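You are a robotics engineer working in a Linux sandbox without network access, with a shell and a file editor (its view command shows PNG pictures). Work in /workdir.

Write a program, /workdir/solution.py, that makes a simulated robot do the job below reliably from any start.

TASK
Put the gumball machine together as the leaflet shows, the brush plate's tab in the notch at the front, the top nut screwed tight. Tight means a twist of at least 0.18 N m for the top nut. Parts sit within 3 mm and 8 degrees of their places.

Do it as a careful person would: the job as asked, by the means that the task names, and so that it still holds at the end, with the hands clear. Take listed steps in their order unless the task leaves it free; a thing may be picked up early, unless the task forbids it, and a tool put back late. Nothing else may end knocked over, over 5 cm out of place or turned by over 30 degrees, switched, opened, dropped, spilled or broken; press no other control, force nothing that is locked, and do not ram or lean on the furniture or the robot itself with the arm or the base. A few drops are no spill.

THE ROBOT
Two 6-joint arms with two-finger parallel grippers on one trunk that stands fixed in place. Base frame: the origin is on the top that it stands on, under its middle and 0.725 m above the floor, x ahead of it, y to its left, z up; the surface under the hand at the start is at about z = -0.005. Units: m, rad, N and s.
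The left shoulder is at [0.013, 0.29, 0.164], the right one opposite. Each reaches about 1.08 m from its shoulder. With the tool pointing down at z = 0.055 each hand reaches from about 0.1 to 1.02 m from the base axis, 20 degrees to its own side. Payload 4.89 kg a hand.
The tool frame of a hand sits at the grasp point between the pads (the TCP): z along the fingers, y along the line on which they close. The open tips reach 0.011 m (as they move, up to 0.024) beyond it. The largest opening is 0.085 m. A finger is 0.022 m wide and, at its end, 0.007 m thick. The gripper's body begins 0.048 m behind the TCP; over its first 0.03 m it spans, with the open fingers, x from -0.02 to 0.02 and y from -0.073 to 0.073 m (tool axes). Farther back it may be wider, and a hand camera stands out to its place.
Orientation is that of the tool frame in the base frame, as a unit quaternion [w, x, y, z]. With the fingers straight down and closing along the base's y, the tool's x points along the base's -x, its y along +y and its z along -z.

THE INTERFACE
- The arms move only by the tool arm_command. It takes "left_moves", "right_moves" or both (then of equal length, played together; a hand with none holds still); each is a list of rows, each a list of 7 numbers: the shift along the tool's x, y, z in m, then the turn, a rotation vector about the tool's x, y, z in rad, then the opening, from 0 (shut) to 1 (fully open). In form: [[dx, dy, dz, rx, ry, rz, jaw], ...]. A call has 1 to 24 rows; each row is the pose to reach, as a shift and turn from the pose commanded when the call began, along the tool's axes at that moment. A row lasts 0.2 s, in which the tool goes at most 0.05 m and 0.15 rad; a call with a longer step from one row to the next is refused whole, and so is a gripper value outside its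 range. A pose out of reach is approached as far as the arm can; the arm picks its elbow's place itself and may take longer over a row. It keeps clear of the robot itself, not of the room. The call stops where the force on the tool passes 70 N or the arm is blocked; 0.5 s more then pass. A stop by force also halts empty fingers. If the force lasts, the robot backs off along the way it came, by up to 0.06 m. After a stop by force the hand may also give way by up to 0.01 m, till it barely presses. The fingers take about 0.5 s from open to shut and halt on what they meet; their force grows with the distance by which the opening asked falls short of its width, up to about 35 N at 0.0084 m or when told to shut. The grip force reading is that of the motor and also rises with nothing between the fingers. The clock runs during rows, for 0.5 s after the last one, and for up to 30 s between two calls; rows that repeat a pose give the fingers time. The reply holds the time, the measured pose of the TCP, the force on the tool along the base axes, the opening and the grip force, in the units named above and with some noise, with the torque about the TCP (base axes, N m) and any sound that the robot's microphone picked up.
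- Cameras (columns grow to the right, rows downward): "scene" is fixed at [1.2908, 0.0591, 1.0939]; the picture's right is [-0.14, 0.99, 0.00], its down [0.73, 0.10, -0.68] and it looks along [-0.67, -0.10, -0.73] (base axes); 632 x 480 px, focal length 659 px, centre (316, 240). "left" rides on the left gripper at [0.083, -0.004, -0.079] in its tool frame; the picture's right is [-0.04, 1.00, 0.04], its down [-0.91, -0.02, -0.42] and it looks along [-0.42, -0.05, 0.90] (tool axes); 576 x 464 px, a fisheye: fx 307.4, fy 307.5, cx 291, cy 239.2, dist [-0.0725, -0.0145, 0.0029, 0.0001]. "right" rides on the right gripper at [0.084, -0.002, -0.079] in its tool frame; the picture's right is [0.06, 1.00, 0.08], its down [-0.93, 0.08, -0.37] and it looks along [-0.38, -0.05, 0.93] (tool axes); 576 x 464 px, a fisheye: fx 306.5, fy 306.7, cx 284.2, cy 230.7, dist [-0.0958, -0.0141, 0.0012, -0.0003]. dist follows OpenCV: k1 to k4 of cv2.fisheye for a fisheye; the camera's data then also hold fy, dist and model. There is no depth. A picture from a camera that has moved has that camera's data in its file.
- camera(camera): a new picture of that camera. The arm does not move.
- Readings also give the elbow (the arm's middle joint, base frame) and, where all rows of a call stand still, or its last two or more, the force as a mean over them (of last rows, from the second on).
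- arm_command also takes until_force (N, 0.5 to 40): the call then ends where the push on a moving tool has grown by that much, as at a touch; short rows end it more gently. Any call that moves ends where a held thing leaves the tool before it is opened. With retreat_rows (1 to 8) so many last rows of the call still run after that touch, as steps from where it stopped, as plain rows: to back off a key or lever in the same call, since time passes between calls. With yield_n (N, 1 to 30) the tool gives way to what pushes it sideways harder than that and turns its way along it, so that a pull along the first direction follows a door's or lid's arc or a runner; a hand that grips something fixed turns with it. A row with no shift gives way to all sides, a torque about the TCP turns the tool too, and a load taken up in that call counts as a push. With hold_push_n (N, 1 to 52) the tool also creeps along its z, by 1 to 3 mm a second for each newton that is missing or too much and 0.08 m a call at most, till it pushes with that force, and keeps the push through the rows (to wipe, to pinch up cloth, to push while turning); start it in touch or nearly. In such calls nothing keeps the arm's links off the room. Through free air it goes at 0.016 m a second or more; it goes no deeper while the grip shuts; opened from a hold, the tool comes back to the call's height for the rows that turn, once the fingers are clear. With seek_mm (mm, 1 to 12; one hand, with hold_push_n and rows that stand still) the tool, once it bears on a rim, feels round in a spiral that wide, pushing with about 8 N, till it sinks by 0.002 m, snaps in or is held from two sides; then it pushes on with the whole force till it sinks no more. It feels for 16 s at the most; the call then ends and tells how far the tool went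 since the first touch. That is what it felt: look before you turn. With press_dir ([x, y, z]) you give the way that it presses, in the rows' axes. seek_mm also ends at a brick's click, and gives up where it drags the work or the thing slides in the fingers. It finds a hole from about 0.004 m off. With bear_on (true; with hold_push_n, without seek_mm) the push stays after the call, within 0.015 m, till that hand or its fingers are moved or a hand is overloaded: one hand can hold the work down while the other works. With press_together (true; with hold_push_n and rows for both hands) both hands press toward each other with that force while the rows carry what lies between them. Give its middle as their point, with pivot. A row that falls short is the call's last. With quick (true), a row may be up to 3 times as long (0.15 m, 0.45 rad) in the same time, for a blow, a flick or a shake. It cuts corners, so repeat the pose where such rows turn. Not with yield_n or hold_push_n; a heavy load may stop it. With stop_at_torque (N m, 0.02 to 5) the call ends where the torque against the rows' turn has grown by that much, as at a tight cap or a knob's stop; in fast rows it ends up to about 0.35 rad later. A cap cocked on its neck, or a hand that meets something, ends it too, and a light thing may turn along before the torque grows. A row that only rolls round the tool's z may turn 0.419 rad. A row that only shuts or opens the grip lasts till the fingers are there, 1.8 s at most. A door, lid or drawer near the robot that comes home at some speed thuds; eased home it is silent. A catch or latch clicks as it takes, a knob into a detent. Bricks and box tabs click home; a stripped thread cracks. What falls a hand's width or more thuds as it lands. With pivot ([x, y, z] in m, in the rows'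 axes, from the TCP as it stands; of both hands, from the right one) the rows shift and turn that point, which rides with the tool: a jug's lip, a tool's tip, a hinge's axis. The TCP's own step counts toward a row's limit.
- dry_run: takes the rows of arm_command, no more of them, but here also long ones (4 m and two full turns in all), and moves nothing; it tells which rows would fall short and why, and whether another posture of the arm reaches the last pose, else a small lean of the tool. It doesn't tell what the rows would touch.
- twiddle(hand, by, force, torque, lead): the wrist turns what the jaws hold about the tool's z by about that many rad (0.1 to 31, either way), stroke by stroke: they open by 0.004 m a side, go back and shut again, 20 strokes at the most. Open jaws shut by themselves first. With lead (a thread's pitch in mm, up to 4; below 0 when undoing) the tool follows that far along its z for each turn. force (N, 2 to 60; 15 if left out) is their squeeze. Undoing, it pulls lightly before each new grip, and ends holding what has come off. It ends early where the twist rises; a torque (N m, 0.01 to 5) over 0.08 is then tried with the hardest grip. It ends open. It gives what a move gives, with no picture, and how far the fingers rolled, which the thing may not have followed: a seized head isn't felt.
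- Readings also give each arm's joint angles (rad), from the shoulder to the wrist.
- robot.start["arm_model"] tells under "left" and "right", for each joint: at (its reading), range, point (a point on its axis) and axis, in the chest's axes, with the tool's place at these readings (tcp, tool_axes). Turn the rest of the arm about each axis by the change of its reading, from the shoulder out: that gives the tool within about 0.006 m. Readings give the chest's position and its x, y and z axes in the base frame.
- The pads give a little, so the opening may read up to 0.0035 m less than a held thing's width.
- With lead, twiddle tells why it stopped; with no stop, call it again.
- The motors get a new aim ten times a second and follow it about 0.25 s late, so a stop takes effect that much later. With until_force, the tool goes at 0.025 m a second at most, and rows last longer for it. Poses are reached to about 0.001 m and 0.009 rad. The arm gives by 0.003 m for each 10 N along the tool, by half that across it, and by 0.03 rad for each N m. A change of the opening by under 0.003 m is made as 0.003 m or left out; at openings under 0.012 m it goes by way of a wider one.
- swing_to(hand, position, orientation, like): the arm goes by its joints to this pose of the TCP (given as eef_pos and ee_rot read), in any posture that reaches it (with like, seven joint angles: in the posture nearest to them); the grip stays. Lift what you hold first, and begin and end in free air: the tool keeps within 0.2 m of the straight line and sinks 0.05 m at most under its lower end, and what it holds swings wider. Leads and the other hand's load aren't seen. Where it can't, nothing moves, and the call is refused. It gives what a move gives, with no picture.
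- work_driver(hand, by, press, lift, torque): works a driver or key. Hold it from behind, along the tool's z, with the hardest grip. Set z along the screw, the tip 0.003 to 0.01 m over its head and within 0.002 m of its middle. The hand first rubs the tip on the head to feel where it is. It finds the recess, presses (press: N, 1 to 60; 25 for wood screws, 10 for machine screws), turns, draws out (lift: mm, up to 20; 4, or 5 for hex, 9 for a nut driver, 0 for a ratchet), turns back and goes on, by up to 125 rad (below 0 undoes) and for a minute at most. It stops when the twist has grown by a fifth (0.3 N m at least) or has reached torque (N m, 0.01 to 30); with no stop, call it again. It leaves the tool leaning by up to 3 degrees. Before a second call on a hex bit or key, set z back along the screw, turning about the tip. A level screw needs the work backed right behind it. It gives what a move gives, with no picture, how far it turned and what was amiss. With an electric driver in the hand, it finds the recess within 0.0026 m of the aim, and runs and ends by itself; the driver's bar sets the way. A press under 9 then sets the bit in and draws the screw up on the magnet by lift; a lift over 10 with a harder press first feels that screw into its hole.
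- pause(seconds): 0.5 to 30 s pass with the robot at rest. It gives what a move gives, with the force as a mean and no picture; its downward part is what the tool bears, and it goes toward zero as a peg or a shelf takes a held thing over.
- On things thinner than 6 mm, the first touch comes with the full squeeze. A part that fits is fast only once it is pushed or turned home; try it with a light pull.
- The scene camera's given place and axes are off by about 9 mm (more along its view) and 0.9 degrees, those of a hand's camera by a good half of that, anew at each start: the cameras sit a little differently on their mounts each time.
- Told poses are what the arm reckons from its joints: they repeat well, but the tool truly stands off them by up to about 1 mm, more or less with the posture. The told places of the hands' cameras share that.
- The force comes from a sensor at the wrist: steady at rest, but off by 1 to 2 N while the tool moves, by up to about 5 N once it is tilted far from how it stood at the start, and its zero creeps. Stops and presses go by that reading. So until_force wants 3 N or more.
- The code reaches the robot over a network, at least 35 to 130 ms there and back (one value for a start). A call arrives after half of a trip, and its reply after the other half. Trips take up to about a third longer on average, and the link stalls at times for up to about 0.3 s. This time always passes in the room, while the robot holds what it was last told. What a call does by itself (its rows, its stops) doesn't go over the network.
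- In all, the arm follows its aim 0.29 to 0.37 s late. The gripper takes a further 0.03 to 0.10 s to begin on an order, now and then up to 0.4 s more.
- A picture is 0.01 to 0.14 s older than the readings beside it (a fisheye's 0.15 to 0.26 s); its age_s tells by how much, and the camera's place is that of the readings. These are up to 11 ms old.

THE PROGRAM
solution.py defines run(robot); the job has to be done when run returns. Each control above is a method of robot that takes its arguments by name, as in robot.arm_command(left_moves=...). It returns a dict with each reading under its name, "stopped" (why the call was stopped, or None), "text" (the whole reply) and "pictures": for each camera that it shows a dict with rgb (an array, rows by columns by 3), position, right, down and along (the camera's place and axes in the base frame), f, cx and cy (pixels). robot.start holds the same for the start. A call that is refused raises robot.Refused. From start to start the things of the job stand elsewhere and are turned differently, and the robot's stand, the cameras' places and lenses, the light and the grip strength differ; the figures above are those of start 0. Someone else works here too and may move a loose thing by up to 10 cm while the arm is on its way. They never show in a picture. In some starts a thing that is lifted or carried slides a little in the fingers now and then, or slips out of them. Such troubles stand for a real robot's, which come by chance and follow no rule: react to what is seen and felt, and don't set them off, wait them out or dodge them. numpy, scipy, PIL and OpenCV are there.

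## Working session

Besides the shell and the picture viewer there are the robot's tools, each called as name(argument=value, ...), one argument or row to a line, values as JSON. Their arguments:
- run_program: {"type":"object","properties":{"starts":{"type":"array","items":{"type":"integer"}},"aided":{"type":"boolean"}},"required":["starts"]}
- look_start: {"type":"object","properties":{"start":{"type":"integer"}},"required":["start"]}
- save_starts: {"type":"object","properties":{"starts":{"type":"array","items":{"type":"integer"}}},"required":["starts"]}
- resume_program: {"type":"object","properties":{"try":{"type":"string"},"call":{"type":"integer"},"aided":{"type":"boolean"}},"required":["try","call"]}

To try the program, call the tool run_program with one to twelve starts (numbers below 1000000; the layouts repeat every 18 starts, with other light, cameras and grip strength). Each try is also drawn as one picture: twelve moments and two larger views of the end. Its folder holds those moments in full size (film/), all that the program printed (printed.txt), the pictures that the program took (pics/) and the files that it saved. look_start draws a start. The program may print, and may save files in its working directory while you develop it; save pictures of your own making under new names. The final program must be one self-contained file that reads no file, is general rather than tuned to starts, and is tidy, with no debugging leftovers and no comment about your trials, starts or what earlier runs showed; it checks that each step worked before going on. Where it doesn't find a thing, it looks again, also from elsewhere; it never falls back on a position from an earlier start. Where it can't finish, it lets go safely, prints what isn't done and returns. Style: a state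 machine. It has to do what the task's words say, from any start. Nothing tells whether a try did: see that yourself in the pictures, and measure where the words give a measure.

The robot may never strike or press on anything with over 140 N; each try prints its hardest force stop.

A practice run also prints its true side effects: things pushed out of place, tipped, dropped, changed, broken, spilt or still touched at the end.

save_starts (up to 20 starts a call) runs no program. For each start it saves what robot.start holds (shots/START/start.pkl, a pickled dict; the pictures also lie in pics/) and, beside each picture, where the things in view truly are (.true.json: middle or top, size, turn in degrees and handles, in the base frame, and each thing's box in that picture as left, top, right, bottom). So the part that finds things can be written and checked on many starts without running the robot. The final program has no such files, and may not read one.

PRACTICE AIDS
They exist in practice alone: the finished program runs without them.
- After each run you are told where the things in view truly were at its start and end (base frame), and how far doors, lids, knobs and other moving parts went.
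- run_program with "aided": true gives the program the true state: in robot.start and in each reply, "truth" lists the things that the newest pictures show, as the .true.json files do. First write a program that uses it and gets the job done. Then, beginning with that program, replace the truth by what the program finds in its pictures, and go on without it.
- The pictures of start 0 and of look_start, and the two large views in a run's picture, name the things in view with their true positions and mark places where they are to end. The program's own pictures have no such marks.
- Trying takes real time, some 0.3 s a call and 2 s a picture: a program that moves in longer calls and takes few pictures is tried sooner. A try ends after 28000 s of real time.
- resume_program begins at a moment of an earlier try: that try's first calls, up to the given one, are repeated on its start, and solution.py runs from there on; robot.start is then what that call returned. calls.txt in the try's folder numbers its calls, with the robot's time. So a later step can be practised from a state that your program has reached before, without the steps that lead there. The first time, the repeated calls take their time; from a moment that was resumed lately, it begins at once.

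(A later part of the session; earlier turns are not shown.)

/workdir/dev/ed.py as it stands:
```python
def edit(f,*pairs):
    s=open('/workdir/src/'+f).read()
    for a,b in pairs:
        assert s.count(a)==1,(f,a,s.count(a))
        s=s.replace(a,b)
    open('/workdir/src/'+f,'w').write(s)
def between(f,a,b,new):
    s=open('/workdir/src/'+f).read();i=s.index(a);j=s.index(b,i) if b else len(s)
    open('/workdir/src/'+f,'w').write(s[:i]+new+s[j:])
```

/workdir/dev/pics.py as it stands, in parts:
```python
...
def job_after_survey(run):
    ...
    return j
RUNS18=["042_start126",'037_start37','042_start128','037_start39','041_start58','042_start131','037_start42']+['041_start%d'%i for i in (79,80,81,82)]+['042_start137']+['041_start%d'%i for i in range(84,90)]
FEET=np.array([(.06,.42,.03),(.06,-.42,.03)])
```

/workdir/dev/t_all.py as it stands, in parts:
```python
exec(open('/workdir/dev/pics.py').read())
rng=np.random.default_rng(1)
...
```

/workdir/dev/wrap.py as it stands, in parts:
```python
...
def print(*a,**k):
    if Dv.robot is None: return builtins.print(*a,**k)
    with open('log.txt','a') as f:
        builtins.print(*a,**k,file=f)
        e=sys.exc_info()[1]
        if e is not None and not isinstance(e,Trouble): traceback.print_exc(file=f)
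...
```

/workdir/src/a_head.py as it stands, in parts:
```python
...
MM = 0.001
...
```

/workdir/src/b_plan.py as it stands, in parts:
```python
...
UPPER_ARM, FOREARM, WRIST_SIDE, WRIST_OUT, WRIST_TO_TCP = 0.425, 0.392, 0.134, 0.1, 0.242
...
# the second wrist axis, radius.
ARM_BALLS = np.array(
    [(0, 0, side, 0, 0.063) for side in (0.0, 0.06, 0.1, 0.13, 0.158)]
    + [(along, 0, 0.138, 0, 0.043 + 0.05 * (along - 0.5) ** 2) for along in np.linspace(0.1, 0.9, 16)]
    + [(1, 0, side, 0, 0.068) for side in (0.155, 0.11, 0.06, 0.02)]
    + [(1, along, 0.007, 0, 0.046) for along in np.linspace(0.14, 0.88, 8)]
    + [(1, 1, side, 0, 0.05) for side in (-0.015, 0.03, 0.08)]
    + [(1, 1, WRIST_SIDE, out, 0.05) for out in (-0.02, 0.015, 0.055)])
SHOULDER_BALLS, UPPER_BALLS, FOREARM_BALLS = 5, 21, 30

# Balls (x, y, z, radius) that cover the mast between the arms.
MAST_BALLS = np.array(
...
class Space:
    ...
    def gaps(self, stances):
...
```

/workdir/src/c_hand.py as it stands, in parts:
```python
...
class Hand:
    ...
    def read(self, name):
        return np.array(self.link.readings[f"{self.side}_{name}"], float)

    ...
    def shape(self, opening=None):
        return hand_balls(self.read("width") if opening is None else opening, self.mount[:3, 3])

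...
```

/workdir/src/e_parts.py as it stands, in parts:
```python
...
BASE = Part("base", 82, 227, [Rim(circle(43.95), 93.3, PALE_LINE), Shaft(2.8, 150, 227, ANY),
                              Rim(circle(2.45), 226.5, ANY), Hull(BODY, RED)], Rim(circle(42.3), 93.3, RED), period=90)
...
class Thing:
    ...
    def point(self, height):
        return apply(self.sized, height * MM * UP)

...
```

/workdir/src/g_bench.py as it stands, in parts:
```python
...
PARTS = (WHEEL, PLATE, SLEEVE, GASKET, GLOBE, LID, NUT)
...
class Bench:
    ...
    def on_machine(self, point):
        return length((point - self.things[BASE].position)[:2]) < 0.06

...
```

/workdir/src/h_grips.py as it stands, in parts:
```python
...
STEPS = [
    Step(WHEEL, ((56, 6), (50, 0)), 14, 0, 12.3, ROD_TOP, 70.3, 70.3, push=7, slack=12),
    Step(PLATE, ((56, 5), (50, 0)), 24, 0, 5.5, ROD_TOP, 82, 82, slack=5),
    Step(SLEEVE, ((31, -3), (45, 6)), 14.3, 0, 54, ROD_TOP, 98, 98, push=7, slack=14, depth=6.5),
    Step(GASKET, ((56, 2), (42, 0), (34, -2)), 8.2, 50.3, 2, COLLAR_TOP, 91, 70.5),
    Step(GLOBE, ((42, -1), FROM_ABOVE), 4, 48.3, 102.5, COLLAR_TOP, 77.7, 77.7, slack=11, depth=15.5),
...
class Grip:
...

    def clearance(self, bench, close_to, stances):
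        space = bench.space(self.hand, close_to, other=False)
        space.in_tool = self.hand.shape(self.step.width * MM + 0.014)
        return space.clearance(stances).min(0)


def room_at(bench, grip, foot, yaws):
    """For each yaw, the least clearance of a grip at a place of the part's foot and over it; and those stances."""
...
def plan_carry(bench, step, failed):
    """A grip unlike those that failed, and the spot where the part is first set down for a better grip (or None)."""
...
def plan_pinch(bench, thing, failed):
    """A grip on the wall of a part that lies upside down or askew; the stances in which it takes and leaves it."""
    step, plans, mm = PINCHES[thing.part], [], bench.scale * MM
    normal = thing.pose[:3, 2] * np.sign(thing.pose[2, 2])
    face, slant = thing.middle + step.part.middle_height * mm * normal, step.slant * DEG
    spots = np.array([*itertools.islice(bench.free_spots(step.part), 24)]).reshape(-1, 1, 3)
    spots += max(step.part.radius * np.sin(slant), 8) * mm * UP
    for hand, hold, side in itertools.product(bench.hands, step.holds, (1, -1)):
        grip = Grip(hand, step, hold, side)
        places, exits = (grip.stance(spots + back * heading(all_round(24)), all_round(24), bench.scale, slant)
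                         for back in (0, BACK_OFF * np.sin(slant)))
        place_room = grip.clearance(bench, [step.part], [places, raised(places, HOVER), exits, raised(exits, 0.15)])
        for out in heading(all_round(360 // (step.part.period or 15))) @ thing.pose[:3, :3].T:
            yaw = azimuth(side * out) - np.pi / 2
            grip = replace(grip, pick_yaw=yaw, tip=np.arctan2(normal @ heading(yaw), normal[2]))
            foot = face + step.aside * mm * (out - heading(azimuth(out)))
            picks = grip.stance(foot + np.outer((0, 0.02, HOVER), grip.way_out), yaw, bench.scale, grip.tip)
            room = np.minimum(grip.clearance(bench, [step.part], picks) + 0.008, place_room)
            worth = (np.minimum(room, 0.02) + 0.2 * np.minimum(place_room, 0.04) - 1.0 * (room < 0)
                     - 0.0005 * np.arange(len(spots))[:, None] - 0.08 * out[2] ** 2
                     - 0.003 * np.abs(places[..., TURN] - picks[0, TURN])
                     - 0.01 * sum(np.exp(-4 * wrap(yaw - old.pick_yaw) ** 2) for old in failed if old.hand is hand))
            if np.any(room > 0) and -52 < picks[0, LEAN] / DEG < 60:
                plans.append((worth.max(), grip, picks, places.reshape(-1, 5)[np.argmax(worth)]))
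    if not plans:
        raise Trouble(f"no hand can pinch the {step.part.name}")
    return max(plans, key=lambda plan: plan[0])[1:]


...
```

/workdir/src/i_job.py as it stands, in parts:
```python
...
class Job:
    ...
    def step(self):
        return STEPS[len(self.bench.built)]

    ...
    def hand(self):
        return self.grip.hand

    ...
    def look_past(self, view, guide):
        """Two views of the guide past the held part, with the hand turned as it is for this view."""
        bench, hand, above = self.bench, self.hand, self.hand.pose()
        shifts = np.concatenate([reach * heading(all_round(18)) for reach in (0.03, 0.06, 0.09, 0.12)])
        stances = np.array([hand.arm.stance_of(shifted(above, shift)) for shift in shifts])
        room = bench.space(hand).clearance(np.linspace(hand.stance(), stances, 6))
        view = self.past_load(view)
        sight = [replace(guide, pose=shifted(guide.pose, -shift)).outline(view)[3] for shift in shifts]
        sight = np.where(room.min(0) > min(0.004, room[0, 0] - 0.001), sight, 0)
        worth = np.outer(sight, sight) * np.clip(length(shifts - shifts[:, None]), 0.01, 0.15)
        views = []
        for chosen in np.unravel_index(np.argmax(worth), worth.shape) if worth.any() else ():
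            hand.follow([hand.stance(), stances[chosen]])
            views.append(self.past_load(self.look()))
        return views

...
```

```bash
cd /workdir && cat > /tmp/e.py <<'E'
exec(open('/workdir/dev/ed.py').read())
between('b_plan.py','ARM_BALLS = np.array(','# Balls (x, y, z, radius) that cover the mast','''ARM_BALLS = np.array(
    [(0, 0, side, 0, 0.063) for side in (0.0, 0.06, 0.1, 0.13, 0.158)]
    + [(along, 0, 0.138, 0, 0.046 if 0.3 < along < 0.75 else 0.056) for along in np.linspace(0.1, 0.9, 16)]
    + [(1, 0, side, 0, 0.068) for side in (0.155, 0.11, 0.06, 0.02)]
    + [(1, along, 0.007, 0, 0.046 if along > 0.2 else 0.058) for along in np.linspace(0.14, 0.88, 8)]
    + [(1, 0.95, -0.028, 0, 0.048)] + [(1, 1, side, 0, 0.05) for side in (-0.022, 0.03, 0.08)]
    + [(1, 1, WRIST_SIDE - 0.02, -0.035, 0.048)] + [(1, 1, WRIST_SIDE, out, 0.05) for out in (-0.028, 0.015, 0.055)])
SHOULDER_BALLS, UPPER_BALLS, FOREARM_BALLS = 5, 21, 30

''')
edit('h_grips.py',('''    def clearance(self, bench, close_to, stances):
        space = bench.space(self.hand, close_to, other=False)
        space.in_tool = self.hand.shape(self.step.width * MM + 0.014)
''','''    def clearance(self, bench, close_to, stances, trim=0.0):
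        """The least room along the first axis of the stances; the gripper's balls are ample, and may be trimmed."""
        space = bench.space(self.hand, close_to, other=False)
        space.in_tool = self.hand.shape(self.step.width * MM + 0.014)
        space.in_tool[4:, 3] -= trim
'''),("grip.clearance(bench, [step.part], picks) + 0.008","grip.clearance(bench, [step.part], picks, trim=0.008)"))
edit('i_job.py',("min(0.004, room[0, 0] - 0.001)","min(0.01, room[0, 0] - 0.001)"))
E
python /tmp/e.py; grep -n "ARM_BALLS" src/*.py | cut -c1-170; head -8 dev/off.py | cut -c1-200; (python dev/t_all.py 0 > /tmp/b0.txt 2>&1 & python dev/t_all.py 1 > /tmp/b1.txt 2>&1; wait); cat /tmp/b0.txt /tmp/b1.txt
```

```text
src/b_plan.py:18:ARM_BALLS = np.array(
src/b_plan.py:25:SHOULDER_BALLS, UPPER_BALLS, FOREARM_BALLS = 5, 21, 30
src/b_plan.py:138:        centres = np.concatenate([self.shoulder + ARM_BALLS[:, :4] @ links,
src/b_plan.py:140:        return centres, np.concatenate([ARM_BALLS[:, 4], in_tool[:, 3]])
src/b_plan.py:165:        self.load_from = len(ARM_BALLS) + len(hand)
src/b_plan.py:193:            balls = slice(len(ARM_BALLS) + 4 if close else None)
src/b_plan.py:198:        links, hand = slice(SHOULDER_BALLS, len(ARM_BALLS)), slice(len(ARM_BALLS), self.load_from - 4)
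src/b_plan.py:202:        wrist, gripper = slice(FOREARM_BALLS, None), slice(len(ARM_BALLS) + 4, None)
src/b_plan.py:206:        forearm = slice(UPPER_BALLS, FOREARM_BALLS + 3)
src/g_bench.py:30:        balls = np.concatenate([hand.balls()[:2 + len(ARM_BALLS)], self.other(hand).balls(), MAST_BALLS])
src/g_bench.py:106:        return (room - radii)[:, len(ARM_BALLS):].min(1)
import pickle,sys,glob,time,os;sys.path.insert(0,'/workdir/dev')
from mont import *
for f in sorted(glob.glob('/workdir/src/*.py')): exec(compile(open(f).read(),f,'exec'))
np.set_printoptions(precision=4,suppress=True,linewidth=170)
def toolpose(p,h=None):
    r=p['readings'];h=h or p['cam'];return frame(r[h+'_eef_pos'],Rotation.from_quat(np.roll(r[h+'_ee_rot'],-1)).as_matrix())
def load(run,verbose=True):
    D=pickle.load(open(glob.glob(f'/workdir/runs/{run}*/log.pkl')[0],'rb'))
126  l56:48 r50:40 l31:26 r56:40 r42:40 r50:37 r36:13* |  33 40 17 27 30 52 15 22 34
128  r56:58 r56:44 r31:59 r56:55 r42:68 r50:72 l36:20* |  67 29 28 X X 4 54 30 30
t58  r15:32* l50:12 l31:30 r42:13 r42:63 r50:27 l0:39* |  7 -2 7 X X X 12 25 21
t42  r0:17* l27:14* r31:37 r42:39 r42:39 r35:35 r0:39 |  11 9 1 16 4 2 30 24 24
t80  l56:27 l56:12 l31:38 l56:29 l42:48 l35:33 l0:2 |  X 1 -5 X X 12 31 25 7
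t82  r27:7* l15:32* r31:50 r42:15 r42:48 r0:36 r0:27 |  X 2 X X 5 X 24 21 20
t84  l56:35 l56:20 l31:34 l56:55 l42:92 l50:38 l48:21* |  X X -8 X 26 X 23 23 10
t86  r56:29 r50:17 r31:53 r56:55 r42:91 r50:64 l0:39 |  13 15 2 X X -8 50 25 40
t88  r56:36 r56:37 r31:66 r56:35 r42:94 r50:38 r0:29 |  27 21 20 22 X 0 31 12 6
t37  l27:35* r50:11 r31:55 r56:55 r42:77 r50:81 r0:28 |  22 13 13 X 9 X 69 48 46
t39  r56:60 r50:22 r31:25 r56:55 r42:93 r50:80 l0:67 |  38 24 36 X -4 20 25 44 21
131  r56:39 l50:21 r31:66 r56:55 r42:60 r50:66 r0:12 |  29 -7 -3 -0 19 -2 23 37 34
t79  r56:27 r56:10 r31:38 r56:37 r42:94 r50:62 r15:41* |  13 2 5 -7 -3 16 24 15 19
t81  r56:34 r56:51 r31:42 r56:44 r42:82 r50:71 l0:18 |  8 48 14 66 49 44 18 36 27
137  r27:4* l27:16* r31:34 r42:9 r42:44 r35:21 r48:14* |  X X X 11 X X 17 9 X
t85  l50:20 l50:34 r31:55 r56:41 r42:49 r50:59 l0:15 |  11 -4 18 X 5 35 44 21 33
t87  l56:17 r0:29* l31:37 l56:36 l42:87 l50:24 r15:59* |  -7 9 17 X X X 23 21 35
t89  r50:46 r15:30* r31:36 r56:21 r42:42 r35:26 r0:34 |  46 23 12 4 6 X 24 11 25
```

```bash
cd /workdir && cat > /tmp/t.py <<'E'
exec(open('/workdir/dev/pics.py').read())
NEW=ARM_BALLS
src=open('bak/src_070/b_plan.py').read();exec(src[src.index('ARM_BALLS = np'):src.index('SHOULDER_BALLS,')]);OLD=ARM_BALLS
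for run,n in (('042_start128',6),('041_start58',0),('037_start42',0),('037_start42',1),('037_start37',0),('041_start79',6),('042_start137',3),('042_start137',0),('041_start80',6)):
    j=job_after_survey(run);b=j.bench;b.built=list(PARTS[:n]);step=STEPS[n]
    for q in b.built: b.things.pop(q)
    ARM_BALLS=OLD;g,sp=plan_carry(b,step,[])
    for ARM_BALLS in (OLD,NEW):
        s=''
        for foot,yaw in ((b.things[step.part].position,g.pick_yaw),(b.things[BASE].point(step.stop) if sp is None else sp[:3,3],g.place_yaw)):
            r,st=room_at(b,g,foot,np.array([yaw]));space=b.space(g.hand,[step.part]+[BASE]*int(b.on_machine(foot)),other=False);space.in_tool=g.hand.shape(step.width*MM+.014)
            G=space.gaps(st[:,0]).min(0);i=G.argmin();space.posts=[];G1=space.gaps(st[:,0]).min(0)[i];space.solids=[];G2=space.gaps(st[:,0]).min(0)[i];space.table=-1;G3=space.gaps(st[:,0]).min(0)[i]
            s+=' | ball %d %.0f noposts %.0f noleaf %.0f notable %.0f'%(i,G[i]*1e3,G1*1e3,G2*1e3,G3*1e3)
        print(run,n,s)
E
python /tmp/t.py
```

```text
042_start128 6  | ball 50 7 noposts 96 noleaf 96 notable 162 | ball 46 122 noposts 122 noleaf 122 notable 122
042_start128 6  | ball 33 3 noposts 3 noleaf 44 notable 44 | ball 48 122 noposts 122 noleaf 122 notable 122
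041_start58 0  | ball 50 7 noposts 86 noleaf 86 notable 248 | ball 10 38 noposts 38 noleaf 210 notable 286
041_start58 0  | ball 10 6 noposts 6 noleaf 201 notable 304 | ball 10 36 noposts 36 noleaf 208 notable 283
037_start42 0  | ball 10 8 noposts 8 noleaf 197 notable 296 | ball 10 45 noposts 45 noleaf 213 notable 268
037_start42 0  | ball 10 6 noposts 6 noleaf 195 notable 294 | ball 10 43 noposts 43 noleaf 211 notable 265
037_start42 1  | ball 13 9 noposts 9 noleaf 212 notable 269 | ball 46 17 noposts 17 noleaf 17 notable 17
037_start42 1  | ball 13 6 noposts 6 noleaf 209 notable 266 | ball 48 17 noposts 17 noleaf 17 notable 17
037_start37 0  | ball 21 8 noposts 8 noleaf 8 notable 8 | ball 45 59 noposts 153 noleaf 153 notable 199
037_start37 0  | ball 37 -1 noposts -1 noleaf -1 notable -1 | ball 47 59 noposts 153 noleaf 153 notable 199
041_start79 6  | ball 36 12 noposts 174 noleaf 174 notable 263 | ball 46 113 noposts 113 noleaf 113 notable 113
041_start79 6  | ball 38 6 noposts 174 noleaf 174 notable 257 | ball 48 113 noposts 113 noleaf 113 notable 113
042_start137 3  | ball 9 21 noposts 21 noleaf 200 notable 266 | ball 42 52 noposts 212 noleaf 249 notable 379
042_start137 3  | ball 8 15 noposts 15 noleaf 168 notable 249 | ball 44 52 noposts 212 noleaf 249 notable 376
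042_start137 0  | ball 11 7 noposts 7 noleaf 220 notable 281 | ball 13 7 noposts 7 noleaf 215 notable 235
042_start137 0  | ball 11 4 noposts 4 noleaf 217 notable 278 | ball 13 4 noposts 4 noleaf 212 notable 232
041_start80 6  | ball 33 13 noposts 115 noleaf 115 notable 115 | ball 22 2 noposts 2 noleaf 2 notable 2
041_start80 6  | ball 34 13 noposts 115 noleaf 115 notable 115 | ball 22 2 noposts 2 noleaf 2 notable 2
```

```bash
cd /workdir && sed -i 's/0.046 if 0.3 < along < 0.75 else 0.056/0.043 if 0.3 < along < 0.75 else 0.055/' src/b_plan.py && (python dev/t_all.py 0 > /tmp/b0.txt 2>&1 & python dev/t_all.py 1 > /tmp/b1.txt 2>&1; wait); cat /tmp/b0.txt /tmp/b1.txt | cut -d'|' -f1; cat dev/touch.py | cut -c1-200; python dev/touch.py 066; sed -n 1,75p src/e_parts.py
```

```text
126  l56:48 r50:40 l31:26 r56:35 r42:40 r50:35 r36:13* 
128  r56:58 r56:44 r31:59 r56:55 r42:68 r50:73 l36:20* 
t58  r15:35* l56:12 l31:30 r42:16 r42:64 r50:27 l15:52* 
t42  r50:9 r50:9 r31:37 r42:40 r42:42 r35:35 r0:39 
t80  l56:28 l56:12 l31:36 l56:30 l42:48 l35:34 l0:2 
t82  r27:10* l15:32* r31:50 r42:19 r42:49 r0:36 r0:27 
t84  l56:35 l56:20 l31:34 l56:55 l42:92 l50:38 l48:21* 
t86  r56:29 r50:17 r31:53 r56:55 r42:91 r50:67 l0:39 
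t88  r56:36 r56:37 r31:66 r56:35 r42:94 r50:38 r0:29 
t37  l27:35* r50:11 r31:55 r56:55 r42:77 r50:81 r0:28 
t39  r56:60 r50:22 r31:25 r56:55 r42:93 r50:80 l0:67 
131  r56:40 l50:21 r31:66 r56:55 r42:60 r50:67 r0:12 
t79  r56:27 r56:10 r31:38 r56:37 r42:94 r50:62 r15:41* 
t81  r56:34 r56:51 r31:42 r56:47 r42:82 r50:74 l0:18 
137  r27:7* l27:16* r31:35 r34:17 r42:36 r35:21 r48:14* 
t85  r50:31 l50:34 r31:58 r56:44 r42:49 r50:59 l0:15 
t87  l56:17 r0:29* l31:37 l56:37 l42:87 l50:24 r15:59* 
t89  r50:46 r15:33* r31:37 r56:24 r42:45 r35:27 r0:34 
import sys,glob,re
for pre in sys.argv[1:]:
    T={n:[] for n in range(7)}
    for f in sorted(glob.glob(f'/workdir/runs/{pre}*/log.txt')):
        c=[0]*7;st=None
        for l in open(f):
            m=re.match(r'\[.*\] (\d) (\w+)',l)
            if m: n,st=int(m[1]),m[2]
            elif st=='LOWER' and 'feel True' in l: c[n]+=1
        for n in range(7): T[n].append(c[n])
    print(pre)
    for n,name in enumerate('wheel plate sleeve gasket globe lid nut'.split()): print('  %-7s'%name,' '.join('%3d'%x for x in T[n]))
066
  wheel     1   7   2   1   1   4   1   1   3   1   2   4
  plate     1   1   1   1   1   1   1   1   0   1   2   1
  sleeve    1   1   1   1   1   1   1   1   0   7   1   1
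  gasket    1   1   1   1   1   1   1   1   0   1   1   1
  globe     1   7   1   1  29   1   7   1   0   1   1  12
  lid       1   1   1   1   1   1   5   1   0   1   1   1
  nut       1   1   4   1  25   1   6   1   0   1   1  11


# ---------------------------------------------------------------------------------------------
# The parts' outlines, and their fit to pictures
#
# Sizes here are in mm, for a machine of scale 1; the true scale is found at each start. A part's
# frame lies on its axis at its foot, with z up and x toward the front (notch, tab).
# ---------------------------------------------------------------------------------------------

def circle(radius, squareness=2):
    """A contour round the axis; a radius below zero makes it that of a hole."""
    ring = heading(np.sign(radius) * np.linspace(0, 2 * np.pi, int(np.clip(abs(radius) * 2.5, 25, 73))))[:, :2]
    return abs(radius) * ring / np.linalg.norm(ring, squareness, axis=1, keepdims=True)


def polyline(*corners, step=3):
    legs = [np.linspace(first, last, int(length(np.subtract(last, first)) / step) + 2)[:-1]
            for first, last in zip(corners, corners[1:])]
    return np.concatenate(legs + [corners[-1:]])


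def arc(radius, first, last):
    return radius * heading(np.linspace(first, last, int((last - first) / 4) + 2) * DEG)[:, :2]


def at_height(contour, height):
    return np.column_stack([contour, np.full(len(contour), height)])


@dataclass
class Rim:
    """A level edge, by its contour with the material on the left."""
    contour: np.ndarray
    height: float
    shade: tuple

    def edges(self, eye):
        corners = MM * at_height(self.contour, self.height)
        along = unit(np.diff(corners, axis=0))
        return Edges((corners[1:] + corners[:-1]) / 2, along, np.cross(along, UP), self.shade)

    def support(self, normals):
        """Where planes with these normals touch the rim, if it is round."""
        radius = length(self.contour[0]) * np.sign(self.contour[1, 1])
        return MM * (radius * unit(normals * [1, 1, 0]) + self.height * UP)


@dataclass
class Lip(Rim):
    """The rim at the upper (end 1) or lower (end -1) end of a glass tube, where it borders on less glass."""
    end: int

    def edges(self, eye):
        edges = super().edges(eye)
        sight = eye - edges.points
        return edges[self.end * sight[:, 2] * np.sum(sight * edges.outward, -1) < 0]


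@dataclass
class Shaft:
    """The two flanks of a cylinder on the axis."""
    radius: float
    bottom: float
    top: float
    shade: tuple

    def edges(self, eye):
        count = int((self.top - self.bottom) * length(unit(eye - self.top * MM * UP)[:2]) / 2)
        spread = np.arccos(min(self.radius * MM / (length(eye[:2]) + 1e-9), 1))
        return joined([straight_edge(MM * (self.radius * side + self.bottom * UP),
                                     MM * (self.radius * side + self.top * UP), side, self.shade, count)
                       for side in heading(azimuth(eye) + np.array([-spread, spread]))])


@dataclass
```

```bash
cd /workdir && diff -r bak/src_070 src; for r in 504 511; do echo == $r; awk '/\] 4 CHOOSE/{p=1} p' runs/066_start$r/log.txt | grep -v route | cut -c1-150 | awk '/feel/{n++; if(n>3) next} !/feel/{n=0} {print}' | head -75; done
```

```text
diff -r bak/src_070/b_plan.py src/b_plan.py
20c20
<     + [(along, 0, 0.138, 0, 0.043 + 0.05 * (along - 0.5) ** 2) for along in np.linspace(0.1, 0.9, 16)]
---
>     + [(along, 0, 0.138, 0, 0.043 if 0.3 < along < 0.75 else 0.055) for along in np.linspace(0.1, 0.9, 16)]
22,24c22,24
<     + [(1, along, 0.007, 0, 0.046) for along in np.linspace(0.14, 0.88, 8)]
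<     + [(1, 1, side, 0, 0.05) for side in (-0.015, 0.03, 0.08)]
<     + [(1, 1, WRIST_SIDE, out, 0.05) for out in (-0.02, 0.015, 0.055)])
---
>     + [(1, along, 0.007, 0, 0.046 if along > 0.2 else 0.058) for along in np.linspace(0.14, 0.88, 8)]
>     + [(1, 0.95, -0.028, 0, 0.048)] + [(1, 1, side, 0, 0.05) for side in (-0.022, 0.03, 0.08)]
>     + [(1, 1, WRIST_SIDE - 0.02, -0.035, 0.048)] + [(1, 1, WRIST_SIDE, out, 0.05) for out in (-0.028, 0.015, 0.055)])
diff -r bak/src_070/h_grips.py src/h_grips.py
76c76,77
<     def clearance(self, bench, close_to, stances):
---
>     def clearance(self, bench, close_to, stances, trim=0.0):
>         """The least room along the first axis of the stances; the gripper's balls are ample, and may be trimmed."""
78a80
>         space.in_tool[4:, 3] -= trim
222c224
<             room = np.minimum(grip.clearance(bench, [step.part], picks) + 0.008, place_room)
---
>             room = np.minimum(grip.clearance(bench, [step.part], picks, trim=0.008), place_room)
diff -r bak/src_070/i_job.py src/i_job.py
324c324
<         sight = np.where(room.min(0) > min(0.004, room[0, 0] - 0.001), sight, 0)
---
>         sight = np.where(room.min(0) > min(0.01, room[0, 0] - 0.001), sight, 0)
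== 504
[call 233 t 507 real 706] 4 CHOOSE
    grip right (42, -1) -1 yaws 60 375 room 81 
[call 233 t 507 real 706] 4 SIGHT
    fit base pic 67 agree 0.66 seen 1.79 shift [-0.  -0.9  0.5] yaw 0.7 true-est [-0.  0.  0.] tall -1 yaw -0
[call 240 t 522 real 721] 4 APPROACH
    fit globe pic 68 agree 0.92 seen 0.82 shift [-0.5 -0.2  0. ] yaw 0.0 true-est [-0.  0. -0.] tall -0
    fit globe pic 69 agree 0.68 seen 0.79 shift [0.2 0.  0. ] yaw 0.0 true-est [-0.  0. -0.] tall -0
[call 245 t 531 real 731] 4 GRASP
    fit globe pic 70 agree 0.42 seen 0.60 shift [-0.3  0.7  0. ] yaw 0.0 true-est [-0.  0.  2.] tall +5
    hold pic 71 agree 0.41 free 0.46 slide [0.2 0.4 0.1] turn [-0.1  0.1 -0.1] true-est [1. 0. 1.] tall +7
[call 253 t 540 real 743] 4 CARRY
[call 255 t 550 real 757] 4 AIM
    hold pic 72 agree 0.58 free 0.58 slide [-0.2  0.5  0.7] turn [ 0.6 -0.2  0.5] true-est [1. 1. 2.] tall +6
    fit base pic 72 agree 0.00 seen 0.00 shift [0. 0. 0.] yaw 0.0 true-est [-0.  0.  1.] tall -1 yaw -0
    hold pic 73 agree 0.48 free 0.50 slide [-0.1  0.1  0.1] turn [ 0.1 -0.   0.1] true-est [1. 1. 3.] tall +10
[call 258 t 552 real 762] 4 LOWER
    hold pic 74 agree 0.45 free 0.47 slide [-0.4  0.4 -0.1] turn [0.2 0.6 0.1] true-est [ 2. -0.  3.] tall +9
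    feel True h 92.9 df [-0.1  0.   1.6]
    feel True h 92.9 df [-0.2  0.   1.9]
    feel True h 93.3 df [ 0.1 -0.4  1.9]
[call 319 t 632 real 949] 4 RELEASE
[call 322 t 636 real 961] 4 INSPECT
    fit base pic 77 agree 0.76 seen 2.97 shift [-0.3  0.4 -0. ] yaw -0.4 true-est [ 0. -0.  1.] tall -1 yaw 0
    sits True globe pic 77 agree 0.52 seen 2.8 off [0.6 0.4 0. ] tilt 0.0 yaw -0.0 true-est [1. 0. 0.] tall +1
[call 328 t 642 real 971] 4 NEXT
[call 328 t 642 real 971] 5 CHOOSE
    grip right (50, 4) 0 yaws 352 390 room 56 
[call 328 t 642 real 971] 5 SIGHT
    fit base pic 80 agree 0.72 seen 1.97 shift [ 0.1 -0.3  0.4] yaw -0.1 true-est [-0. -0.  0.] tall -1 yaw 0
[call 334 t 651 real 980] 5 APPROACH
    fit lid pic 81 agree 1.00 seen 1.00 shift [-0.3 -0.2  0. ] yaw 0.0 true-est [ 0. -1.  1.] tall -1
    fit lid pic 82 agree 1.00 seen 0.89 shift [ 0.  -0.3  0. ] yaw 0.0 true-est [ 0. -0.  1.] tall -1
[call 338 t 657 real 987] 5 GRASP
    fit lid pic 83 agree 1.00 seen 0.66 shift [ 0.8 -0.3  0. ] yaw 0.0 true-est [ 1. -0.  1.] tall -1
    hold pic 84 agree 0.64 free 0.73 slide [-0.   0.2 -0.1] turn [0. 0. 0.] true-est [ 1. -0.  0.] tall +1
[call 346 t 666 real 999] 5 CARRY
[call 348 t 675 real 1011] 5 AIM
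    hold pic 85 agree 0.62 free 0.69 slide [-0.3  0.1 -0.4] turn [-0. -0.  0.] true-est [ 0. -0. -0.] tall +0
    fit base pic 85 agree 0.00 seen 0.00 shift [0. 0. 0.] yaw 0.0 true-est [-0. -0.  1.] tall -1 yaw 0
    hold pic 86 agree 0.62 free 0.69 slide [ 0.  -0.2  0. ] turn [ 0. -0. -0.] true-est [ 0. -0.  0.] tall +1
[call 351 t 677 real 1016] 5 LOWER
    hold pic 87 agree 0.62 free 0.72 slide [0.2 0.3 0.2] turn [ 0. -0. -0.] true-est [ 1. -0.  0.] tall +0
    feel False h 186.3 df [0.8 0.4 2.9]
    feel True h 186.2 df [-0.1  0.1 -0.2]
[call 356 t 686 real 1036] 5 RELEASE
[call 359 t 690 real 1045] 5 INSPECT
    fit base pic 90 agree 0.70 seen 0.77 shift [-0.4  0.1  1.2] yaw -0.2 true-est [ 0. -0. -1.] tall -1 yaw 0
    sits True lid pic 90 agree 0.77 seen 2.8 off [ 0.8 -0.5 -0.7] tilt 0.9 yaw -0.0 true-est [ 1. -1.  1.] tall -1
[call 365 t 696 real 1054] 5 NEXT
[call 365 t 696 real 1054] 6 CHOOSE
    grip right (48, 0) 0 yaws 172 427 room 16 [ 0.1435 -0.0846]
[call 365 t 696 real 1056] 6 APPROACH
    fit top nut pic 91 agree 1.00 seen 1.00 shift [-0.4 -0.4  0. ] yaw 0.0 true-est [ 1. -1.  0.] tall -0
    fit top nut pic 92 agree 1.00 seen 1.00 shift [ 0.2 -0.1  0. ] yaw 0.0 true-est [ 0. -0.  0.] tall -0
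[call 370 t 709 real 1066] 6 GRASP
    fit top nut pic 93 agree 0.91 seen 0.85 shift [0.3 0.4 0. ] yaw 0.0 true-est [0. 0. 0.] tall -0
    hold pic 94 agree 0.95 free 1.00 slide [0.  0.2 0.1] turn [-0.  0. -0.] true-est [0. 1. 0.] tall -0
[call 378 t 718 real 1076] 6 SET_DOWN
    hold pic 95 agree 0.95 free 1.00 slide [0.5 0.  0.6] turn [ 0. -0.  0.] true-est [ 1.  1. -0.] tall +1
    feel True h 0.3 df [0.2 0.2 1. ]
[call 387 t 742 real 1101] 6 CHOOSE
    grip left (0, -11) 0 yaws -83 -68 room 36 
[call 387 t 742 real 1101] 6 SIGHT
    fit lid pic 98 agree 0.84 seen 2.00 shift [ 1.2 -0.4 -0. ] yaw 0.0 true-est [-0. -0.  1.] tall -1
[call 395 t 756 real 1114] 6 APPROACH
    fit top nut pic 99 agree 0.81 seen 1.00 shift [0.6 0.7 0. ] yaw 0.0 true-est [1. 0. 0.] tall -0
    fit top nut pic 100 agree 0.50 seen 1.00 shift [ 0.1 -0.6  0. ] yaw 0.0 true-est [0. 1. 0.] tall -0
[call 400 t 766 real 1122] 6 GRASP
    fit top nut pic 101 agree 0.84 seen 0.73 shift [-0.4  0.5  0. ] yaw 0.0 true-est [-0.  0.  0.] tall -0
    hold pic 102 agree 0.75 free 1.00 slide [-0.6  0.2 -0. ] turn [-0.  0.  0.] true-est [-0.  1.  1.] tall -0
[call 408 t 775 real 1130] 6 CARRY
[call 410 t 784 real 1140] 6 AIM
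    hold pic 103 agree 0.79 free 0.90 slide [-0.1 -0.2  0. ] turn [-0.  0. -0.] true-est [-1.  1.  1.] tall -0
    fit lid pic 103 agree 0.96 seen 0.77 shift [ 0.1 -0.   0. ] yaw 0.0 true-est [-0. -0.  1.] tall -1
    SLID pic 104 agree 0.84 free 0.95 slide [ 3.2  0.1 -3.2] turn [-0.1  1.1  0.1] true-est [ 0. -2. -3.] tall -0
== 511
[call 262 t 537 real 805] 4 CHOOSE
    grip right (42, -1) -1 yaws 338 345 room 94 
[call 262 t 537 real 805] 4 SIGHT
    fit base pic 77 agree 0.65 seen 2.00 shift [ 0.8 -1.3  0.9] yaw 0.0 true-est [-0.  2. -1.] tall -1 yaw 0
[call 269 t 552 real 820] 4 APPROACH
    fit globe pic 78 agree 0.69 seen 0.85 shift [ 0.7 -0.6  0. ] yaw 0.0 true-est [-1.  1. -1.] tall -1
    fit globe pic 79 agree 0.58 seen 0.86 shift [ 0.3 -0.2  0. ] yaw 0.0 true-est [-1.  1. -1.] tall -1
[call 273 t 558 real 827] 4 GRASP
    fit globe pic 80 agree 0.57 seen 0.61 shift [ 1.5 -0.7  0. ] yaw 0.0 true-est [-1.  1. -0.] tall +3
    hold pic 81 agree 0.62 free 0.66 slide [-0.  -0.9 -0.9] turn [-0.6 -0.2 -0.5] true-est [-1.  2. -0.] tall +5
[call 281 t 567 real 839] 4 CARRY
[call 283 t 576 real 851] 4 AIM
    SLID pic 82 agree 0.42 free 0.55 slide [-1.2 -0.9 -1.5] turn [-0.3 -0.1 -0.3] true-est [-2.  2. -4.] tall +6
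    fit base pic 82 agree 0.75 seen 0.49 shift [0.4 0.4 0. ] yaw 0.7 true-est [-0.  1. -1.] tall -1 yaw -1
    hold pic 83 agree 0.38 free 0.53 slide [ 0.1 -0.4  0.2] turn [0.1 0.1 0.1] true-est [-2.  3. -4.] tall +1
[call 286 t 577 real 857] 4 LOWER
    hold pic 84 agree 0.27 free 0.37 slide [-1.1 -0.  -1. ] turn [-0.  -0.9 -0. ] true-est [-3.  4. -4.] tall +1
    feel True h 96.5 df [0.3 0.7 1.1]
    feel True h 96.5 df [-0.5  0.5  1.5]
    feel True h 96.4 df [-0.5 -0.1  1.9]
[call 313 t 615 real 954] 4 RELEASE
[call 316 t 619 real 960] 4 INSPECT
    fit base pic 87 agree 0.72 seen 2.97 shift [ 0.3  0.3 -0. ] yaw -0.0 true-est [-0.  1. -1.] tall -1 yaw 0
    sits True globe pic 87 agree 0.48 seen 2.8 off [-0.5  0.2 -0.8] tilt 0.0 yaw 0.0 true-est [-1.  2. -1.] tall -1
[call 322 t 626 real 969] 4 NEXT
[call 322 t 626 real 969] 5 CHOOSE
    grip right (50, 4) 0 yaws 22 367 room 62 
[call 322 t 626 real 969] 5 SIGHT
    fit base pic 90 agree 0.68 seen 2.00 shift [0.4 0.2 0.6] yaw -0.4 true-est [-1.  1. -1.] tall -1 yaw 0
[call 328 t 633 real 978] 5 APPROACH
    fit lid pic 91 agree 1.00 seen 1.00 shift [1.2 0.5 0. ] yaw 0.0 true-est [-1.  0. -0.] tall -1
    fit lid pic 92 agree 1.00 seen 1.00 shift [0.1 0.  0. ] yaw 0.0 true-est [-1.  0. -0.] tall -1
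[call 333 t 644 real 989] 5 GRASP
    fit lid pic 93 agree 1.00 seen 0.68 shift [-0.2 -0.   0. ] yaw 0.0 true-est [-1.  0. -0.] tall -1
    hold pic 94 agree 1.00 free 1.00 slide [-0.1 -0.3 -0.2] turn [ 0. -0.  0.] true-est [-1.  1. -0.] tall -1
[call 341 t 653 real 1000] 5 CARRY
[call 343 t 661 real 1011] 5 AIM
    hold pic 95 agree 0.63 free 0.75 slide [-0.7  0.4 -0.8] turn [ 0.  0. -0.] true-est [-2.  1. -0.] tall +1
    fit base pic 95 agree 0.00 seen 0.00 shift [0. 0. 0.] yaw 0.0 true-est [-1.  1. -1.] tall -1 yaw 0
    hold pic 96 agree 0.63 free 0.75 slide [ 0.  -0.2  0. ] turn [-0.  0. -0.] true-est [-2.  0.  0.] tall +0
[call 346 t 662 real 1016] 5 LOWER
    hold pic 97 agree 0.65 free 0.75 slide [0.2 0.1 0.3] turn [ 0. -0. -0.] true-est [-2.  1. -0.] tall +0
    feel False h 186.2 df [0.5 0.4 0.5]
    feel True h 185.7 df [0.4 0.3 1. ]
[call 351 t 671 real 1034] 5 RELEASE
[call 354 t 675 real 1040] 5 INSPECT
    fit base pic 100 agree 0.65 seen 0.81 shift [-0.2 -0.2  1. ] yaw 0.5 true-est [-1.  1. -2.] tall -1 yaw -0
    sits True lid pic 100 agree 0.78 seen 3.0 off [ 0.  -0.1 -0.7] tilt 0.5 yaw 0.0 true-est [-2.  1. -1.] tall -1
[call 360 t 681 real 1048] 5 NEXT
[call 360 t 681 real 1048] 6 CHOOSE
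    grip right (0, -11) 0 yaws 75 75 room 13 
[call 360 t 681 real 1048] 6 SIGHT
    fit lid pic 103 agree 0.76 seen 2.00 shift [-0.8  0.4 -0.2] yaw 0.0 true-est [-1.  0. -1.] tall -1
[call 366 t 691 real 1057] 6 APPROACH
    fit top nut pic 104 agree 1.00 seen 1.00 shift [0.1 0.1 0. ] yaw 0.0 true-est [-1.  1. -1.] tall -0
    fit top nut pic 105 agree 0.77 seen 1.00 shift [-0.3  0.6  0. ] yaw 0.0 true-est [-1.  0. -1.] tall -0
[call 370 t 697 real 1064] 6 GRASP
    fit top nut pic 106 agree 0.64 seen 0.85 shift [-0.1  0.2  0. ] yaw 0.0 true-est [-1. -1. -1.] tall -0
    SLID pic 107 agree 0.50 free 0.66 slide [-0.6 -0.1  0.1] turn [-2.9 -5.   0. ] true-est [ 0. -0. -0.] tall -0
[call 378 t 707 real 1074] 6 CARRY
[call 380 t 715 real 1082] 6 AIM
    hold pic 108 agree 0.65 free 0.70 slide [0.6 0.2 0. ] turn [0. 0. 0.] true-est [-0. -0. -1.] tall +3
    fit lid pic 108 agree 0.69 seen 0.77 shift [0.1 0.5 0. ] yaw 0.0 true-est [-1. -0. -1.] tall -1
    hold pic 109 agree 0.65 free 0.76 slide [-0.4  0.  -0. ] turn [-0.  0.  0.] true-est [-0. -1. -0.] tall +3
[call 383 t 717 real 1085] 6 LOWER
    hold pic 110 agree 0.55 free 0.71 slide [-0.2 -0.  -0. ] turn [-0.  0.  0.] true-est [-0. -1. -1.] tall +2
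    feel True h 226.5 df [0.  0.8 1.1]
    feel True h 226.2 df [ 0.4 -0.1  1.6]
    feel True h 226.4 df [0.7 0.8 1.3]
[call 407 t 746 real 1143] 6 SCREW
    feel True h 222.7 df [ 0.5  1.7 -3.7]
[call 412 t 760 real 1188] 6 TIGHTEN
    twiddle 0.28 14.992 None
    twiddle 0.28 14.992 None
    twiddle 0.28 13.858 the twist at the wrist rose to the torque asked for
```

```bash
cd /workdir && cat dev/t_holds.py | cut -c1-330; sed -n 70,110p dev/wrap.py | cut -c1-330; grep -n "def fitted" -A48 src/e_parts.py
```

```text
import sys;A=sys.argv[1:];sys.argv=['x']
exec(open('/workdir/dev/pics.py').read())
import re
Thing.fitted=_fit
def sequences(pat):
    for d in sorted(glob.glob('/workdir/runs/'+pat)):
        run=os.path.basename(d);L=open(d+'/printed.txt').read().split('\n');seq=None
        for n,l in enumerate(L):
            m=re.match(r'\[call (\d+) .*\] \d (\w+)',l)
            if m and m[2]=='GRASP':
                if seq: yield seq
                seq=dict(run=run,pics=[],state=None,ref=None)
            elif m and seq and seq['state'] is None: seq['state']=int(m[1])
            m=re.match(r'    fit .* pic (\d+)',l)
            if m and seq and seq['ref'] is None and seq['state'] is None: seq['ref']=int(m[1])
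            m=re.match(r'    (hold|SLID) pic (\d+)',l)
            if m and seq: seq['pics'].append(int(m[2]))
        if seq: yield seq
info={}
def trace(fr,ev,arg):
    if ev=='return' and fr.f_code.co_name=='check_hold': info.update(fr.f_locals)
def check(j,p,load):
    j.bench.link.readings=p['readings'];j.hand.load=load;v=p['view'];v.balls=v.balls[:0];v.clear=v.unblocked();j.look=lambda:v
    fits=[]
    def f(s,*a,**k):
        r=_fit(s,*a,**k);fits.append((sys._getframe(1).f_code.co_name,r.agreement));return r
    Thing.fitted=f
    try: _ch(j);ok=True
    except Trouble: ok=False
    Thing.fitted=_fit
    own=[a for w,a in fits if w=='check_hold']
    return ok,own[0],max(a for w,a in fits if w=='free_fit'),len(own)>1
def err(j,l0):
    T=j.hand.pose();a,b=j.hand.carried(),replace(l0,pose=T@l0.pose);d=(a.position-b.position)*1e3
    return '%.1f,%.0f,%.0f°'%(length(d[:2]),d[2],tilt_of(inverse(b.pose)@a.pose)/DEG)
if A:
  rng=np.random.default_rng(0)
  for s in sequences(A[0]):
    if not s['pics'] or s['ref'] is None or s['state'] is None: continue
    j=state(s['run'],s['state']);Dv.job=j
    if len(A)>2 and A[2] not in j.part.name: continue
    l0=pic(s['run'],s['pics'][0])['held'];p=pic(s['run'],s['ref']);j.bench.link.readings=p['readings'];j.hand.load=l0
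    j.fit_error=inverse(j.free_fit(j.hand.carried(),p['view'],j.pinch()).pose)@j.hand.carried().pose
    out=[];load=l0
    for n,i in enumerate(s['pics'][:5]):
        p=pic(s['run'],i)
        if A[1]=='slide' and n:
            j.bench.link.readings=p['readings'];j.hand.load=l0;T=j.hand.pose();dz,tw=rng.uniform(2,12),rng.choice([0,rng.uniform(-10,10)])
            load=replace(l0,pose=inverse(T)@shifted(turned(T@l0.pose,tw*DEG*T[:3,1],j.pinch()),dz*MM*UP));out.append('(%.0f %.0f°)'%(dz,tw))
        ok,kept,free,took=check(j,p,load);load=j.hand.load
        out.append('%d:%.2f/%.2f%s%s %s |'%(i,kept,free,'*'*took,'' if ok else ' BAD',err(j,l0)))
        if not n: l0=load
    print(s['run'][1:],j.part.name[-6:],j.grip.hold[0],*out,flush=True)
NM={'lid':'gumball machine lid','base':'gumball machine base'}
def vs_truth(t):
    T=[x for x in (getattr(Dv,'truth',None) or []) if x['name']==NM.get(t.part.name,t.part.name)]
    if not T: return ''
    c=apply(t.sized,np.array([{'brush plate':16.5,'base':6.3}.get(t.part.name,0),0,t.part.height/2])*MM)
    return 'true-est %s tall %+.0f'%(((np.array(T[0]['centre'])-c)*1e3).round(0),np.diff(T[0]['foot_top_z'])[0]*1e3-t.part.height*t.scale)+(' yaw %.0f'%(wrap((360/t.part.period)*((T[0]['yaw']-90)*DEG-yaw_of(t.pose)))*t.part.period/360/DEG) if t.part.period else '')
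_call2=Link.call
def call2(s,control,**k):
    r=_call2(s,control,**k)
    if control=='camera': Dv.truth=r.get('truth')
    if control=='twiddle': print('    twiddle',k['torque'],r['fingers rolled'],r['stopped'])
    return r
Link.call=call2
_fit=Thing.fitted
def fitted(s,*a,**k):
    r=_fit(s,*a,**k);who=sys._getframe(1).f_code.co_name
    if who in('approach','grasp','follow_machine','check_base','aim'): print('    fit %s pic %d agree %.2f seen %.2f shift'%(s.part.name,Dv.pics-1,r.agreement,r.seen),((r.position-s.position)*1e3).round(1),'yaw %.1f'%(wrap(yaw_of(r.pose)-yaw_of(s.pose))/DEG),vs_truth(r))
    if who=='free_fit': Dv.free=max(getattr(Dv,'free',0),r.agreement)
    return r
Thing.fitted=fitted
_ch=Job.check_hold
def check_hold(s):
    w=s.hand.load;Dv.free=0
    try: return _ch(s)
    finally:
        t=s.hand.load;p=s.step.low+5;d=(t.point(p)-w.point(p))*1e3;a=rotation_vector(t.pose[:3,:3]@w.pose[:3,:3].T)/DEG
        print('    %s pic %d agree %.2f free %.2f slide'%('SLID' if length(d)>1.5 or length(a)>2 else 'hold',Dv.pics-1,t.agreement,Dv.free),d.round(1),'turn',a.round(1),vs_truth(s.hand.carried()))
Job.check_hold=check_hold
_feel=Hand.feel
def feel(s,shift,force):
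    f=s.read('force');r=_feel(s,shift,force);j=Dv.job
    if j.state.name!='GRASP' or r: print('    feel',r,'h %.1f'%(j.height() if s.load else (apply(s.pose(),(-PAD_HALF_WIDTH,0,PAD_TIP))[2]-j.bench.table)/j.metres(1)),'df',(s.read('force')-f).round(1))
    return r
Hand.feel=feel

_follow=Hand.follow
def follow(s,path,*a):
    if s.load and sys._getframe(1).f_code.co_name!='look_past': print('    route',np.array(path)[:,:4].round(2).tolist() if a else 'planner')
    return _follow(s,path,*a)
Hand.follow=follow
_find=Bench.find
321:    def fitted(self, views, freedom, reach, pivot=None):
322-        """The thing moved onto the edges that the views show within reach of its outline.
323-
324-        Each row of freedom is a way in which it may move, and about how far: a shift (3 numbers),
325-        a turn about the pivot (3) and a growth (1).
326-        """
327-        pivot = frame(self.middle if pivot is None else pivot)
328-        freedom = freedom[length(freedom) > 0]
329-        free = unit(freedom)
330-
331-        def moved(values):
332-            change = values @ free
333-            return replace(self, pose=pivot @ small_pose(change) @ inverse(pivot) @ self.pose,
334-                           scale=self.scale + change[6])
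335-
336-        def misses(values):
337-            sized = moved(values).sized
338-            return np.concatenate([np.sum((view.pixels(apply(sized, points)) - found) * normals, -1)
339-                                   for view, points, found, normals in matches] + [[]])
340-
341-        values = np.zeros(len(free))
342-        for leap, step, tolerance in ((reach, 3, 2.0), (0, 3, 1.0), (0, 2, 0.6), (0, 2, 0.4)):
343-            thing, matches = moved(values), []
344-            for view in views:
345-                edges, pixels, normals, share = thing.outline(view)
346-                if share > 0.3:
347-                    if leap:
348-                        pixels += best_shift(view, pixels, normals, edges.shades, thing.in_pixels(view, leap))
349-                    found, strength = nearest_edges(view, pixels, normals, edges.shades, step)
350-                    matches.append((view, *(array[strength > 2] for array in (edges.points, found, normals))))
351-            values = least_squares(misses, values, length(freedom), tolerance, 2)
352-        return moved(values).judged(views)
353-
354-
355-def likeliest(guesses, views, reach):
356-    return max(guesses, key=lambda guess: guess.promise(views, reach))
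```

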